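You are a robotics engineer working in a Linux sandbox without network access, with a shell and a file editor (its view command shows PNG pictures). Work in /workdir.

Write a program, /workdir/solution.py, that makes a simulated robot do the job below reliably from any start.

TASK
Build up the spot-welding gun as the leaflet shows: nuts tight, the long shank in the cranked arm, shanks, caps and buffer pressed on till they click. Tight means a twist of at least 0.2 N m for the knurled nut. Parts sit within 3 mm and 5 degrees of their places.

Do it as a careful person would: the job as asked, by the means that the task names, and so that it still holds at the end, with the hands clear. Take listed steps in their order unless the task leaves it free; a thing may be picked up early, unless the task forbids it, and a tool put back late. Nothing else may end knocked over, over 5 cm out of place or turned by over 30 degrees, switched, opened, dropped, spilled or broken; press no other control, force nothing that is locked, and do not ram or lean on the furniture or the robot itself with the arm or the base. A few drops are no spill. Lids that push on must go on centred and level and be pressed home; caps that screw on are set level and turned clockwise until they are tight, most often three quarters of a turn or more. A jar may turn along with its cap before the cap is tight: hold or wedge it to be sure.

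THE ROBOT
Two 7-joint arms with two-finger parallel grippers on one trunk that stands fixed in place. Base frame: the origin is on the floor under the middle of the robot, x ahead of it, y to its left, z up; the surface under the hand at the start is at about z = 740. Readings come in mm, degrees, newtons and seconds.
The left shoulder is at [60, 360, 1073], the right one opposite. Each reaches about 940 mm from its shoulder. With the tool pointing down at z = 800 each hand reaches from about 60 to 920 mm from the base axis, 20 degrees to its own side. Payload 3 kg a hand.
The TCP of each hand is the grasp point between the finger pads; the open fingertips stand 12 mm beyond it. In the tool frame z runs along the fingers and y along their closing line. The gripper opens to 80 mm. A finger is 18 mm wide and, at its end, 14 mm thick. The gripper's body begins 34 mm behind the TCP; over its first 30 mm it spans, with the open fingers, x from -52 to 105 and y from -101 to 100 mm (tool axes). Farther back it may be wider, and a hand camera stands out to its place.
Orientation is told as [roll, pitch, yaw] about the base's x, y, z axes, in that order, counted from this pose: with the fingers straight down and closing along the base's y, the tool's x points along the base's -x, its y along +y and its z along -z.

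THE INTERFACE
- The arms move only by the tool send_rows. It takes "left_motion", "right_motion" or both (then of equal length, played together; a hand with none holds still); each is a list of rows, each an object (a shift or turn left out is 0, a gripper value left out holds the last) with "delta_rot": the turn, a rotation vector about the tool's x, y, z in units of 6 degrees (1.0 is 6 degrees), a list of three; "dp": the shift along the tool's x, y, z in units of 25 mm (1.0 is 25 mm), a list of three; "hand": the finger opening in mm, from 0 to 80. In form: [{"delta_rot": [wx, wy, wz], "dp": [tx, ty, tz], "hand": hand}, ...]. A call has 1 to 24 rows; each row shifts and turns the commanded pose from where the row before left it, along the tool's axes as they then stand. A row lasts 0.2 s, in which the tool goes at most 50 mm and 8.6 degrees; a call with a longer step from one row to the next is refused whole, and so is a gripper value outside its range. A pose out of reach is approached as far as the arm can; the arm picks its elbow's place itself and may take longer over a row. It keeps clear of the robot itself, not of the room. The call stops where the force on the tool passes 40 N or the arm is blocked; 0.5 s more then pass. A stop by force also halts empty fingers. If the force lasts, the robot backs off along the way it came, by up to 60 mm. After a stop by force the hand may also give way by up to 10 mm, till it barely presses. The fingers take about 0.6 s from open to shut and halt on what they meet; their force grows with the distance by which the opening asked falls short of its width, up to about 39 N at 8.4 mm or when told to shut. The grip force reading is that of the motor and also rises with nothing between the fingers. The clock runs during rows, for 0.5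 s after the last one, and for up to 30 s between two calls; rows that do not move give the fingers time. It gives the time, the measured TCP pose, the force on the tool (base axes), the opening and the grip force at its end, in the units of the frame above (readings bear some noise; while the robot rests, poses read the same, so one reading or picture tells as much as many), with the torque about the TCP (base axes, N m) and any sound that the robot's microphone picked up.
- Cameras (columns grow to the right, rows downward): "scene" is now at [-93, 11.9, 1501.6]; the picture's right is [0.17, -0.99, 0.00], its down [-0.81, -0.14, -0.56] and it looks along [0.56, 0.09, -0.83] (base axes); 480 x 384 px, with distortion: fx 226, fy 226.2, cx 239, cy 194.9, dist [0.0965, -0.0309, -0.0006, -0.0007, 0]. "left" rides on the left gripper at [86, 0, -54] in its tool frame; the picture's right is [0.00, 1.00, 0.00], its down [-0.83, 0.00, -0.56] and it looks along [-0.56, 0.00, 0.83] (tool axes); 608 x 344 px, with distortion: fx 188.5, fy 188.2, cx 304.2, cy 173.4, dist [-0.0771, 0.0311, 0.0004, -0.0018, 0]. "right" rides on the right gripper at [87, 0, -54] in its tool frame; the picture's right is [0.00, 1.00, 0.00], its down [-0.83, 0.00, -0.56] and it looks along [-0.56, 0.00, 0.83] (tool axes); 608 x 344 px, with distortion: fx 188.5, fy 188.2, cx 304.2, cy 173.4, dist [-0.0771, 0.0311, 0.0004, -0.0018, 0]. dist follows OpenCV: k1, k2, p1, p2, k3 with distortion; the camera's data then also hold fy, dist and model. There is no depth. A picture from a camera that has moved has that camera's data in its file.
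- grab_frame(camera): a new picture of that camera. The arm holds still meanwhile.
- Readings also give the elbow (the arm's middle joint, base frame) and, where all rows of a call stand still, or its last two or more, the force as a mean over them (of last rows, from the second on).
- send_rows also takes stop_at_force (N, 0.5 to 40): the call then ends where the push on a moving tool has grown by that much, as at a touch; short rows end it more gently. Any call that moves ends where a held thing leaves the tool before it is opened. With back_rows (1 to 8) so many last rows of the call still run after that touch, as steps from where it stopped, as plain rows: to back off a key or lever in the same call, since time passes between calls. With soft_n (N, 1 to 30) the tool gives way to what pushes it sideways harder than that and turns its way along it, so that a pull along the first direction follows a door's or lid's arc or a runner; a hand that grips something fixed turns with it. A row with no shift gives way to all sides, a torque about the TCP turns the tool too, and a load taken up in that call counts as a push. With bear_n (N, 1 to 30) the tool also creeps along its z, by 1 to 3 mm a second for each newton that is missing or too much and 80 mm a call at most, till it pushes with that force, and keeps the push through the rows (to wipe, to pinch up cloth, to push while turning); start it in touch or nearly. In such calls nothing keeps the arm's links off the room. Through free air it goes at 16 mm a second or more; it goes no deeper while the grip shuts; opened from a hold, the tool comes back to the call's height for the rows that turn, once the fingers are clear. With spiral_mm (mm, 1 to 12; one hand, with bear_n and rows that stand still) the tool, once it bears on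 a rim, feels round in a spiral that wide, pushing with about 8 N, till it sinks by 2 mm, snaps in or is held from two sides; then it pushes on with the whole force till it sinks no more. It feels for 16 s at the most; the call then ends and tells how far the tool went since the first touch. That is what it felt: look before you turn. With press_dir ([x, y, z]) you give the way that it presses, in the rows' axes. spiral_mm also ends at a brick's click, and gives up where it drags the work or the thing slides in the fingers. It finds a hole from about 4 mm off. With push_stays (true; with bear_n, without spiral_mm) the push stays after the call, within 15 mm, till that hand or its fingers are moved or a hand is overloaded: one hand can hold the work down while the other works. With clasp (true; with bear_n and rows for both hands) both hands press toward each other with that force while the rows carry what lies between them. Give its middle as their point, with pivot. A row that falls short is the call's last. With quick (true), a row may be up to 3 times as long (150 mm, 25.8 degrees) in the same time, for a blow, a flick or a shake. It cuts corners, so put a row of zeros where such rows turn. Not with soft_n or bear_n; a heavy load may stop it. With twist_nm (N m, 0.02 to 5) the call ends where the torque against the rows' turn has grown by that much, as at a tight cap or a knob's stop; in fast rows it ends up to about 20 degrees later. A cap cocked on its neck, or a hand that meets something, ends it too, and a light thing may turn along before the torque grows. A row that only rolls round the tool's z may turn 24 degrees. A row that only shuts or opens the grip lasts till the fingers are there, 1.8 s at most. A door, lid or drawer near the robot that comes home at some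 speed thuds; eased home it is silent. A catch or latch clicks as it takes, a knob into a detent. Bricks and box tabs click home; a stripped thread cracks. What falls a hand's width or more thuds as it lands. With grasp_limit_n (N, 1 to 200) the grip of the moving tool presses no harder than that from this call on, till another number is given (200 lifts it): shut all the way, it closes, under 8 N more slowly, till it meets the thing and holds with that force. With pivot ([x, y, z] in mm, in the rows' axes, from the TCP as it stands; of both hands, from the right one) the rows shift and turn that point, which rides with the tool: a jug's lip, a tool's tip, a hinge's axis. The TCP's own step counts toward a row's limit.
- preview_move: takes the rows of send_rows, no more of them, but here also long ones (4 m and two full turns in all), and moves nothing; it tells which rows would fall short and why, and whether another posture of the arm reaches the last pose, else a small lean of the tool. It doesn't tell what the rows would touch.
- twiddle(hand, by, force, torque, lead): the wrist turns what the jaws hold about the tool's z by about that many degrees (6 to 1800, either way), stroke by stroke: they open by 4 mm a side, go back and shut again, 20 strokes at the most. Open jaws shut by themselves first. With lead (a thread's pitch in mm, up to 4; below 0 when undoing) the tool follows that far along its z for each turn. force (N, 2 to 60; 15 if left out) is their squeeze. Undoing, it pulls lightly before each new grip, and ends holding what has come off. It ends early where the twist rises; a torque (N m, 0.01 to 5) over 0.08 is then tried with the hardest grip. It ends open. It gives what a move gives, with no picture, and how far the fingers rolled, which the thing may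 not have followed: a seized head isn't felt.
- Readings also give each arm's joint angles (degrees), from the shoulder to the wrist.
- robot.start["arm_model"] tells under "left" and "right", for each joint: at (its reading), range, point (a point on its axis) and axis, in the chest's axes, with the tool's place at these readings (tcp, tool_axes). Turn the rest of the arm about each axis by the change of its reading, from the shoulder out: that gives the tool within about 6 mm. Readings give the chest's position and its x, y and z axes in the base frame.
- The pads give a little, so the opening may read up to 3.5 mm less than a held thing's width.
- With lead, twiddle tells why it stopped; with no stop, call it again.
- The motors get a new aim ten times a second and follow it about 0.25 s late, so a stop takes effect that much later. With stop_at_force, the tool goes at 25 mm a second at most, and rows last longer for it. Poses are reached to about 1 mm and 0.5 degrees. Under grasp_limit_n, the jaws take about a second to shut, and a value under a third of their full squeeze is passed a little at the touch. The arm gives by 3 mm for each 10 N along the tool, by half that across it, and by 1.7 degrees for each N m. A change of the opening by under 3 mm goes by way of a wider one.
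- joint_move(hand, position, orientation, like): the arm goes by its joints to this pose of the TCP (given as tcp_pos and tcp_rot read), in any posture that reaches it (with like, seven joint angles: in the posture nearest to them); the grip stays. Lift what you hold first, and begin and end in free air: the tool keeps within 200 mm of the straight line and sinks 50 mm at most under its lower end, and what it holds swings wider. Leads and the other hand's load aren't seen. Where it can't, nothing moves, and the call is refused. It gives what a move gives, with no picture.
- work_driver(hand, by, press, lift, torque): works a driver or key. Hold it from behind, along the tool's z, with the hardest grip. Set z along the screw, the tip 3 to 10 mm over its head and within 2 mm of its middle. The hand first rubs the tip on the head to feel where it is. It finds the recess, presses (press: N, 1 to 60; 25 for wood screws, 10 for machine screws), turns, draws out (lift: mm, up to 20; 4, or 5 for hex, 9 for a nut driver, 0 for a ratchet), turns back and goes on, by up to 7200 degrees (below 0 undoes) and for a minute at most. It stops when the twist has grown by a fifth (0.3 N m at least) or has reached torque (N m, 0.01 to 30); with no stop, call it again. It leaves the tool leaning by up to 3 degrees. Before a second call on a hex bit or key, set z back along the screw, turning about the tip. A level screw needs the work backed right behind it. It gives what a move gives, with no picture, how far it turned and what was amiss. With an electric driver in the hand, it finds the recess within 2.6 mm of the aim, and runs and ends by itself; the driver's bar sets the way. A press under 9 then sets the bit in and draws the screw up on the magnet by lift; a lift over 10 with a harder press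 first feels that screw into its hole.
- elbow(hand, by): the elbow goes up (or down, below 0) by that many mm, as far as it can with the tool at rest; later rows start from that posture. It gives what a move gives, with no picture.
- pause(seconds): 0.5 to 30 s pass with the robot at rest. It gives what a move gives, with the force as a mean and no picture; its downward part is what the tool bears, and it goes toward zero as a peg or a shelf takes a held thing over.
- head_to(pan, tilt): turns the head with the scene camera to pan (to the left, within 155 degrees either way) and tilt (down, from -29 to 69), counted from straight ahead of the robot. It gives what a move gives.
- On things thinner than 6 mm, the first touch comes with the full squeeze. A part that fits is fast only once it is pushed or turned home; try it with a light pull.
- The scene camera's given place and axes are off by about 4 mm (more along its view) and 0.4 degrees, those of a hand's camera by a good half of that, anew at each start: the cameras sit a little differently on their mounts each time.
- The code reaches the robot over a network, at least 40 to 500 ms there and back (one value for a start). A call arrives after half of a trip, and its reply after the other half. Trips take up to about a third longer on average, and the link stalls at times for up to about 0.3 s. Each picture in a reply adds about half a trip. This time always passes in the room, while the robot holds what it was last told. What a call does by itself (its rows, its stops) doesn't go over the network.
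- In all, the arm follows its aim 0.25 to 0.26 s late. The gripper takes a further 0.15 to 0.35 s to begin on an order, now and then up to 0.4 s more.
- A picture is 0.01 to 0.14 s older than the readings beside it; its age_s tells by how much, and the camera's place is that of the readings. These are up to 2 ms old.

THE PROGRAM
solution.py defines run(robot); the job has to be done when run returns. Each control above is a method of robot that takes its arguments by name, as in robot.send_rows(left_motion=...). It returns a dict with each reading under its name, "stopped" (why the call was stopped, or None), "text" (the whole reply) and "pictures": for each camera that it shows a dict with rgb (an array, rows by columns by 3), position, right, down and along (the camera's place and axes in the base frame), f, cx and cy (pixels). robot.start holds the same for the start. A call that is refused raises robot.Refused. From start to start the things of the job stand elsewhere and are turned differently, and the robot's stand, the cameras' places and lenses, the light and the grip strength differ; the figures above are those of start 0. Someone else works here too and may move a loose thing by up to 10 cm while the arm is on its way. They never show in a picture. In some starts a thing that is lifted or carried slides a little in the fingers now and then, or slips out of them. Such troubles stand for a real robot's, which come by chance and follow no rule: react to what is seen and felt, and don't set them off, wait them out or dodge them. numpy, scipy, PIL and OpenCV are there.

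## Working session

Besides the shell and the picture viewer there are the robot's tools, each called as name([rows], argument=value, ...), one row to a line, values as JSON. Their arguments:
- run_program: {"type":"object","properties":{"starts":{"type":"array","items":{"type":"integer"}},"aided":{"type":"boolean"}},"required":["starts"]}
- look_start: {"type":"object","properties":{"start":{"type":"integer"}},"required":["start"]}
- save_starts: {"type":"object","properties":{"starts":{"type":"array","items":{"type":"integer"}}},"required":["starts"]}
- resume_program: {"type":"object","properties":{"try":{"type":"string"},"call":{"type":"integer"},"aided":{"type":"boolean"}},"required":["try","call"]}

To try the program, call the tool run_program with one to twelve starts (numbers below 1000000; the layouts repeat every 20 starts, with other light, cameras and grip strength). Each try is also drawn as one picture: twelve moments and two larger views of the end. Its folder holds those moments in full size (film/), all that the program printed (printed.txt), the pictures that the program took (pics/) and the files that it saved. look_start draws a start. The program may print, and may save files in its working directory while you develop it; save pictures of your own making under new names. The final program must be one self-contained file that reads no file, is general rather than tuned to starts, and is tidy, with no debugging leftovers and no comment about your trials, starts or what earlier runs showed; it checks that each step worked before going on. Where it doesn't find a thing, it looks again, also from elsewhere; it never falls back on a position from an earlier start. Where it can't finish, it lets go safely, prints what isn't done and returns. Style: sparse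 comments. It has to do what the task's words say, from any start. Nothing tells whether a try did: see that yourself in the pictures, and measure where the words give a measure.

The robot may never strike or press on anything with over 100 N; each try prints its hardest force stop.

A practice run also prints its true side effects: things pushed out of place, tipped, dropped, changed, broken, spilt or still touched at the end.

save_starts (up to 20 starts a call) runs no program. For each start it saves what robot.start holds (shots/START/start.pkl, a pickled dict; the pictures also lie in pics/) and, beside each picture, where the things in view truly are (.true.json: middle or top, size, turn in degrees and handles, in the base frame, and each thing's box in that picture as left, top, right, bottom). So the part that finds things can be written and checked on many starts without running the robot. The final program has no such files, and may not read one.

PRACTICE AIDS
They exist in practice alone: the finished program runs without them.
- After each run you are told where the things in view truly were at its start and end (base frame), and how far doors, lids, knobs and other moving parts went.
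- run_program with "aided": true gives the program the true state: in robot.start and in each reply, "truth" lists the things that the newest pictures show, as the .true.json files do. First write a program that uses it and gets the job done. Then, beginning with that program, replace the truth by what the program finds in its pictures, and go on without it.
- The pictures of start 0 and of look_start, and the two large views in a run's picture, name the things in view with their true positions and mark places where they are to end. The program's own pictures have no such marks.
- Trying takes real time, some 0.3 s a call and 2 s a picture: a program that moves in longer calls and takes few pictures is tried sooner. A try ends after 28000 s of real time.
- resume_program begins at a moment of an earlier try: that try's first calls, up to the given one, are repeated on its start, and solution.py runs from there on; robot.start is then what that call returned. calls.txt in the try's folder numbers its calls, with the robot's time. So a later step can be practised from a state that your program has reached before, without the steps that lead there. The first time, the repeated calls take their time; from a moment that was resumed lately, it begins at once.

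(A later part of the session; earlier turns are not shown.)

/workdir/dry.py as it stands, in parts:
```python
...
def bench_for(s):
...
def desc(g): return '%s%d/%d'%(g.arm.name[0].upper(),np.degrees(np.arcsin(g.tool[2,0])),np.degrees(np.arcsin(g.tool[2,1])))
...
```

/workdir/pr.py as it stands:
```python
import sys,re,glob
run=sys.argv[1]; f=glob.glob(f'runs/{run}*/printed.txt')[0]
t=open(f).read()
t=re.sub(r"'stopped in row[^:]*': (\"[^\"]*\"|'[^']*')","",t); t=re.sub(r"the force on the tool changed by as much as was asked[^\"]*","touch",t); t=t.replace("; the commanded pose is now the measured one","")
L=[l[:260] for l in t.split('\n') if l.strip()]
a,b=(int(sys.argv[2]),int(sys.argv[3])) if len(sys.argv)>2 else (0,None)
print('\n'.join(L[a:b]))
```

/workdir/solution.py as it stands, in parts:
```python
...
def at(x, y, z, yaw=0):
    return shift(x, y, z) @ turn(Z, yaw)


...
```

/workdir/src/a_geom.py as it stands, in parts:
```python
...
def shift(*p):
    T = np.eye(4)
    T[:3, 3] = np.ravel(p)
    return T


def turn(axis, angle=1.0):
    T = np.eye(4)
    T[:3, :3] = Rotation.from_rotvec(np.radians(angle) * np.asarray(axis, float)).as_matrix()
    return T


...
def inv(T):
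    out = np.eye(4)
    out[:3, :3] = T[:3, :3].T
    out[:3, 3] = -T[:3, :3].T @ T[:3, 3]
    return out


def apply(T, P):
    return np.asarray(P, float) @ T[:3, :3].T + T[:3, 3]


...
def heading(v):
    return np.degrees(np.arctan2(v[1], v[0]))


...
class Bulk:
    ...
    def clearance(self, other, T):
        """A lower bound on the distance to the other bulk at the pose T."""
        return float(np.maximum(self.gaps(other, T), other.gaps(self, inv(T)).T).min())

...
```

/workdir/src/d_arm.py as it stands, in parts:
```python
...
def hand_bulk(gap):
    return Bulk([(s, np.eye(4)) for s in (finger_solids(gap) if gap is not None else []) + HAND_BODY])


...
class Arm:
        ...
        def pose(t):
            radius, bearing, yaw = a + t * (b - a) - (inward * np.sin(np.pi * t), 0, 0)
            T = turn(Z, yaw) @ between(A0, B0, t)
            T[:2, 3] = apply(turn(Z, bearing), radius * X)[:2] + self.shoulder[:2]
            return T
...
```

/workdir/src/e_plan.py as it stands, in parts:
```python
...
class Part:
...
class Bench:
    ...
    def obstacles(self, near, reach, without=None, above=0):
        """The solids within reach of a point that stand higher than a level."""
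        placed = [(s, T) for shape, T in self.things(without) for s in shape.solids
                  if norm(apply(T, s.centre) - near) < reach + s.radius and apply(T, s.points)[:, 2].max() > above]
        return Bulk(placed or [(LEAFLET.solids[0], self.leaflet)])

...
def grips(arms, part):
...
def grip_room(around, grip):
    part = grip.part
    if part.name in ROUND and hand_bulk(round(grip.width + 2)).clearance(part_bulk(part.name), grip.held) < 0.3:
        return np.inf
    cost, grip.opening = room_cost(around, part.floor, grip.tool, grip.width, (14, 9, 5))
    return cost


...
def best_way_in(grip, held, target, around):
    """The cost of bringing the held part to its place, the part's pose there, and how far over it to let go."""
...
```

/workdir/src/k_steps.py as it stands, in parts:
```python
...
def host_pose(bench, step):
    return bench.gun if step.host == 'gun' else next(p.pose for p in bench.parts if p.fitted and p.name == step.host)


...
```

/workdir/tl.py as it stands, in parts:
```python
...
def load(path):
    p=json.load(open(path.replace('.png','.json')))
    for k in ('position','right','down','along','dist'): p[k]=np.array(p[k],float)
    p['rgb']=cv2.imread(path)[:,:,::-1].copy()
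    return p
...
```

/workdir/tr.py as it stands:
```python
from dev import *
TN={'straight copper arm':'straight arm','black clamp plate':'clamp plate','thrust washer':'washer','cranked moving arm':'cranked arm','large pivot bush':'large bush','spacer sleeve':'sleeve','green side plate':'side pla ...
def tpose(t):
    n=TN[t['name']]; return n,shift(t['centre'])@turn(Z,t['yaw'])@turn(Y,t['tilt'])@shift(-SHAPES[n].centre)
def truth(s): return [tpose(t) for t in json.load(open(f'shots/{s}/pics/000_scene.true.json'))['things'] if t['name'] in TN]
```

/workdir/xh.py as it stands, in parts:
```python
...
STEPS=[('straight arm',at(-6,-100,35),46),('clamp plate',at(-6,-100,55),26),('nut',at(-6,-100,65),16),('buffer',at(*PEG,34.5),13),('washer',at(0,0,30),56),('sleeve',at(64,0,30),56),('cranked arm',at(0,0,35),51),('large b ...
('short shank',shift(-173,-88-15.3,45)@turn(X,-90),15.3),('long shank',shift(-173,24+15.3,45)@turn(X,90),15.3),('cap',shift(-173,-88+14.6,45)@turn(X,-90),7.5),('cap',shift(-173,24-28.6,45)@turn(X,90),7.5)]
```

```bash
cd /workdir; python pr.py 008 140 230 | grep -v stroke | cut -c1-250; python -c "
from PIL import Image
for n in ('leaf0','leaf1','leaf2'): print(Image.open(f'v/{n}.png').size)"
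```

```text
  end z off -2.4 0.13 99 call 467
short shank ('left', 0, 20) seen off [ 0.03 -1.4   0.  ] 0.65 102 q [ 24.  53.  31.  84. -10.  61.  56.]
 grasped 0.47 99 gap 17.3 off [-0.1  -0.66  0.  ] [-0.28 -0.12  0.76] F [0.1 0.1 0.3]
  load F [ 0.5  0.2 -0.3] M [-0.01, -0.01, -0.02] q [-18.  20.  28. 143.  -8.  39.  19.]
 carried: gun off [0.43 0.1 ] 0.67 378 moved [-0.11  0.  ] 6dof [-0.01 -0.   -0.28] [ 0.01 -0.3  -0.  ] 0.48 92
 settled [17.77 -0.85 -0.85] drop 0.0
  [485] send_rows {'stop_at_force': 5} t983.5 [435.2 263.6 791.9] r[-0.1 20.2 1.2] F[0.4 -0.5 0.0] M[-0.01 0.0 -0.01] gap 14.6 gf 38.5 {'stopped': "stopped in row 3 (left hand): touch" }
  depth [12.77  0.25 -0.25]
  [487] send_rows {'bear_n': 25 'spiral_mm': 3} t988.6 [419.9 265.4 793.5] r[-0.2 19.1 0.8] F[2.9 -0.7 -2.0] M[0.02 0.01 -0.1] gap 14.6 gf 39.0 {'stopped': 'stopped in row 3 (left hand): it sank and bears again or is held from two sides' 'the left to
  depth [-2.53  2.05  1.35]
  end z off -1.3 0.28 101 call 491
long shank ('left', 0, 0) seen off [ 0.52 -2.3   0.  ] 0.61 114 q [ 33.  51.  26.  87. -27.  49.  72.]
 grasped 0.61 99 gap 14.6 off [-0.34 -0.64 -0.62] [-0.    0.05 -0.02] F [-0.1  0.2 -0.6]
  load F [0.7 0.3 0.1] M [0.05, 0.04, -0.04] q [-13.  18.  21. 148. -25.  16.  31.]
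 carried: gun off [0.1  0.36] 0.55 261 moved [0.22 0.03] 6dof [-0.18  0.01 -0.44] [-0.02  1.07 -0.  ] 0.60 100
 settled [-16.99   0.63  -0.78] drop 0.0
  [508] send_rows {'stop_at_force': 5} t1016.5 [503.4 264.2 790.7] r[0.1 -0.1 0.1] F[-0.3 0.3 -0.8] M[-0.02 -0.03 -0.05] gap 14.6 gf 39.1 
  depth [ 2.01  0.53 -1.28]
  end z off -2.0 0.11 115 call 512
cap ('right', 0, 0) seen off [ 0.68 -1.96  0.  ] 0.70 82 q [ -1.  13.  13. 151. -11.  17.  18.]
 grasped 0.73 71 gap 14.9 off [-1.31  0.38 -0.1 ] [0.   0.06 0.29] F [-0.6 -0.3  0.1]
  load F [ 0.3  0.4 -0.4] M [0.0, -0.02, -0.01] q [ 45.  55.  18.  80. -20.  49.  69.]
 carried: gun off [-0.55  0.93] 0.55 475 moved [-0.   -0.31] 6dof [-0.15 -0.35 -0.1 ] [-0.02 -1.3  -0.  ] 0.37 78
 settled [ 9.4  -0.19  0.11] drop 0.0
  [527] send_rows {'stop_at_force': 5} t1041.9 [434.4 264.2 792.8] r[0.1 -0.2 0.2] F[0.8 1.9 0.1] M[0.04 0.04 -0.02] gap 15.0 gf 38.9 {'stopped': "stopped in row 3 (right hand): touch" }
  depth [6.1  0.71 0.31]
  [529] send_rows {'bear_n': 25 'spiral_mm': 3} t1044.8 [429.0 265.2 793.2] r[0.6 -1.3 -0.3] F[3.6 1.1 -0.4] M[0.03 0.0 0.08] gap 14.9 gf 38.9 {'stopped': 'stopped in row 3 (right hand): it sank and bears again or is held from two sides' 'the right t
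  depth [0.7  1.71 0.71]
  end z off 0.5 0.19 78 call 533
cap ('right', 0, -10) seen off [-0.24 -1.86  0.  ] 0.90 48 q [  1.  13.   2. 156. -20.   1.  19.]
 grasped 0.86 37 gap 15.0 off [-0.97  0.28  0.53] [ 0.05 -0.02  0.3 ] F [-0.1  0.5 -0.1]
  load F [-0.7  0.  -0.5] M [0.04, 0.02, 0.03] q [ 45.  55.  17.  79. -31.  46.  76.]
 carried: gun off [-0.24  0.97] 0.69 315 moved [-0.32  0.06] 6dof [-0.26  0.09  0.17] [-0.02 -0.82 -0.  ] 0.69 36
 settled [-9.49  0.01 -0.04] drop 0.0
  [548] send_rows {'stop_at_force': 5} t1071.1 [480.6 263.0 792.9] r[-0.1 -10.0 0.5] F[-0.5 -0.2 0.6] M[0.0 0.0 -0.02] gap 15.0 gf 38.9 
  depth [ 0.01 -0.29  0.06]
  end z off -1.9 0.11 48 call 552
(1440, 1320)
(1440, 1320)
(1440, 1320)
```

View /workdir/v/leaf1.png

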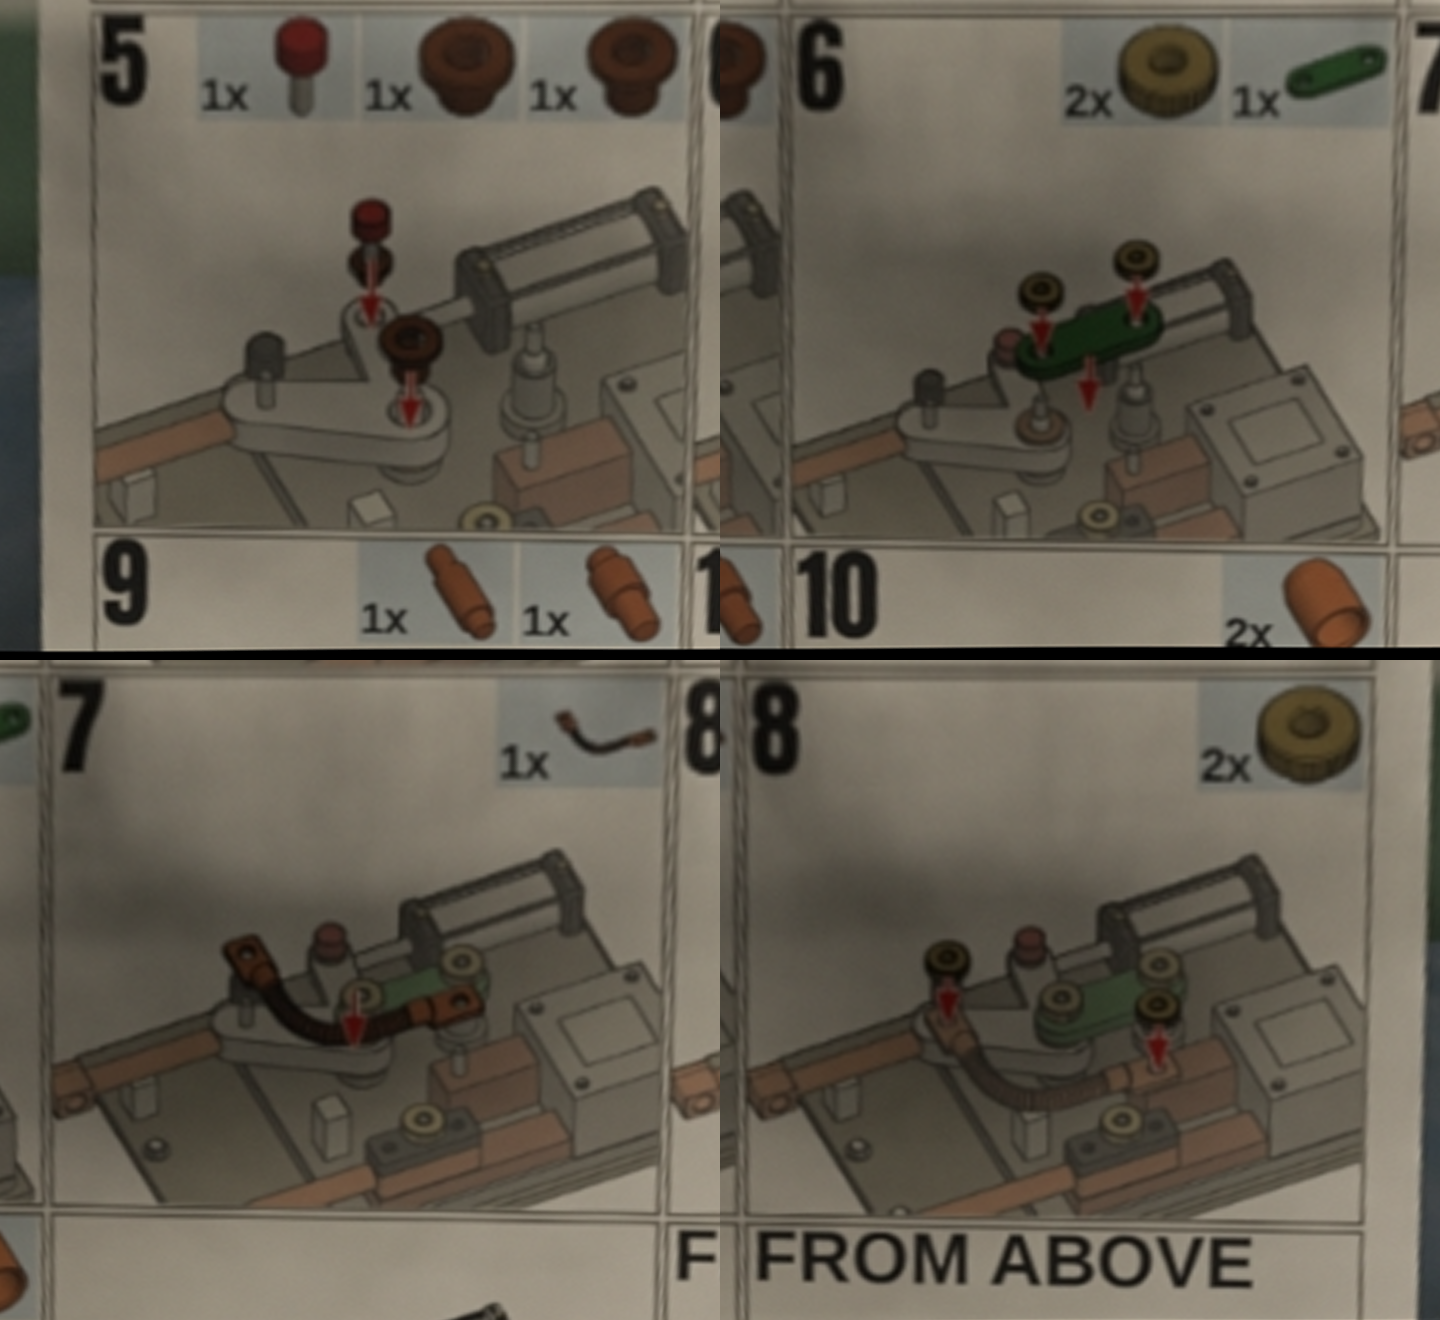

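```bash
cd /workdir; cat > lay.py <<'E'
from tr import *
FIX=pickle.load(open('fix.pkl','rb'))
def fake_arms(s):
    class Fake: start=pickle.load(open(f'shots/{s%20}/start.pkl','rb')); Refused=Exception
    return Arm(Fake,'left'),Arm(Fake,'right')
def layout(s):
    L,R=fake_arms(s); g,tr,lf=FIX[s]
    G=at(496+50*round((g[0,3]-496)/50),90+50*round((g[1,3]-93)/50),740,-90); d=shift(G[:3,3]-g[:3,3])
    b=Bench(G,d@tr,d@lf); b.parts=[Part(n,T) for n,T in truth(s)]
    for p in b.parts:
        if abs(p.pose[2,2])<0.99: p.pose=shift(0,0,740-p.floor)@p.pose
        if p.name=='washer': b.tray=shift(p.pose[:3,3]*(1,1,0)-apply(b.tray,(-67,66,0))*(1,1,0))@b.tray
    for n,x,y,k in (('short shank',-72.5,-82.4,-1),('long shank',-25,-31,1),('cap',24,-70.3,-1),('cap',71.5,-50,1)):
        b.parts.append(Part(n,b.tray@shift(x,y,16.3)@turn(X,90*k)))
    return b,L,R
E
export OMP_NUM_THREADS=1; (timeout 500 python dry.py 0 2 4 > o0 2>&1 &  timeout 500 python dry.py 1 3 5 > o1 2>&1; wait); cat o0 o1
```

```text
0 95s 10 side plate drag 7.8 l [-60, 0] 31s
2 214s 7 large bush relay 39.2 L38/0 t105 41s | 7 large bush relay 8.8 R-10/0 t10 30s | 10 side plate drag 7.4 l [-60, 0] 26s | 16 short shank drag 16.0 r [-60, 0] 6s
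4 60s 1 clamp plate drag 8.6 l [52, 30] 16s
1 57s 15 nut 7.5 R31/0 | 16 short shank drag 16.0 r [-60, 0] 7s
3 149s 7 large bush relay 31.1 R-36/0 t95 29s | 7 large bush relay 13.7 L17/7 t18 28s | 16 short shank drag 16.1 r [-60, 0] 6s
5 95s 7 large bush relay 8.0 L31/0 t6 26s
```

```bash
cd /workdir; cat > t.py <<'E'
from dry import *
import cProfile
for s in (1,2,3):
    b,arms=bench_for(s)
    for k,st in enumerate(STEPS[:16]):
        p=[p for p in b.parts if p.name==st.name and not p.fitted][0]; p.pose=host_pose(b,st)@st.seat; p.fitted=True
    st=STEPS[16]; p=[p for p in b.parts if p.name==st.name][0]; target=host_pose(b,st)@st.seat
    print(s,'in gun',(inv(b.gun)@p.pose)[:3,3],heading((inv(b.gun)@p.pose)[:3,2]))
    here=b.obstacles(p.centre,260,p,p.floor+1); there=b.obstacles(target[:3,3],330,p)
    rows=[]
    for g in grips(arms,p):
        r=grip_room(here,g); w=best_way_in(g,g.held,target,there)[0]
        rows.append((min(r,50)+min(w,50)+g.cost,desc(g),round(heading(g.tool[:3,1])-90),g.cost,r,w,here.clearance(hand_bulk(21),g.tool),here.clearance(hand_bulk(None),g.tool)))
    for r in sorted(rows)[:8]: print('  ',r[1:3],np.array(r[3:]))
E
OMP_NUM_THREADS=1 python t.py
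```

```text
1 in gun [ 244.   -117.26   16.48] 89.98315711928794
   ('L0/0', 0) [  0.06    inf   1.24 -13.52 -13.52]
   ('L9/0', 0) [  0.17    inf   1.53 -17.45 -17.45]
   ('L17/0', 0) [  0.44    inf   1.78 -19.92 -19.92]
   ('L0/-8', 0) [  1.12    inf   1.24 -26.1  -26.1 ]
   ('L0/8', 0) [ 1.17   inf  1.24 -0.68 -0.68]
   ('L-10/0', 0) [  0.54    inf   2.   -15.62 -15.62]
   ('L9/-8', 0) [  1.62    inf   1.4  -28.46 -28.46]
   ('L9/8', 0) [ 1.66   inf  1.4  -4.86 -4.86]
2 in gun [ 244.3  -117.17   16.48] 89.89705247697478
   ('L0/0', 0) [  0.11    inf   1.25 -13.52 -13.52]
   ('R0/0', 0) [  0.02    inf   1.35 -13.52 -13.52]
   ('L9/0', 0) [  0.27    inf   1.54 -17.46 -17.46]
   ('R9/0', 0) [  0.13    inf   1.84 -17.46 -17.46]
   ('L0/-7', 0) [  1.17    inf   1.25 -26.11 -26.11]
   ('R0/7', 0) [ 1.09   inf  1.35 -0.41 -0.41]
   ('R0/-7', 0) [  1.16    inf   1.35 -26.11 -26.11]
   ('L0/7', 0) [ 1.31   inf  1.25 -0.41 -0.41]
3 in gun [ 243.89 -117.09   16.26] 89.79340489387609
   ('L0/0', 0) [  0.09    inf   1.24 -13.74 -13.74]
   ('L9/0', 0) [  0.18    inf   1.53 -17.68 -17.68]
   ('L17/0', 0) [  0.46    inf   1.78 -19.95 -19.95]
   ('L0/-7', 0) [  1.14    inf   1.24 -26.33 -26.33]
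   ('L0/7', 0) [ 1.21   inf  1.24 -0.87 -0.87]
   ('L-10/0', 0) [  0.62    inf   2.   -15.87 -15.87]
   ('L24/0', 0) [  0.89    inf   1.95 -19.93 -19.93]
   ('L9/-7', 0) [  1.63    inf   1.4  -28.58 -28.58]
```

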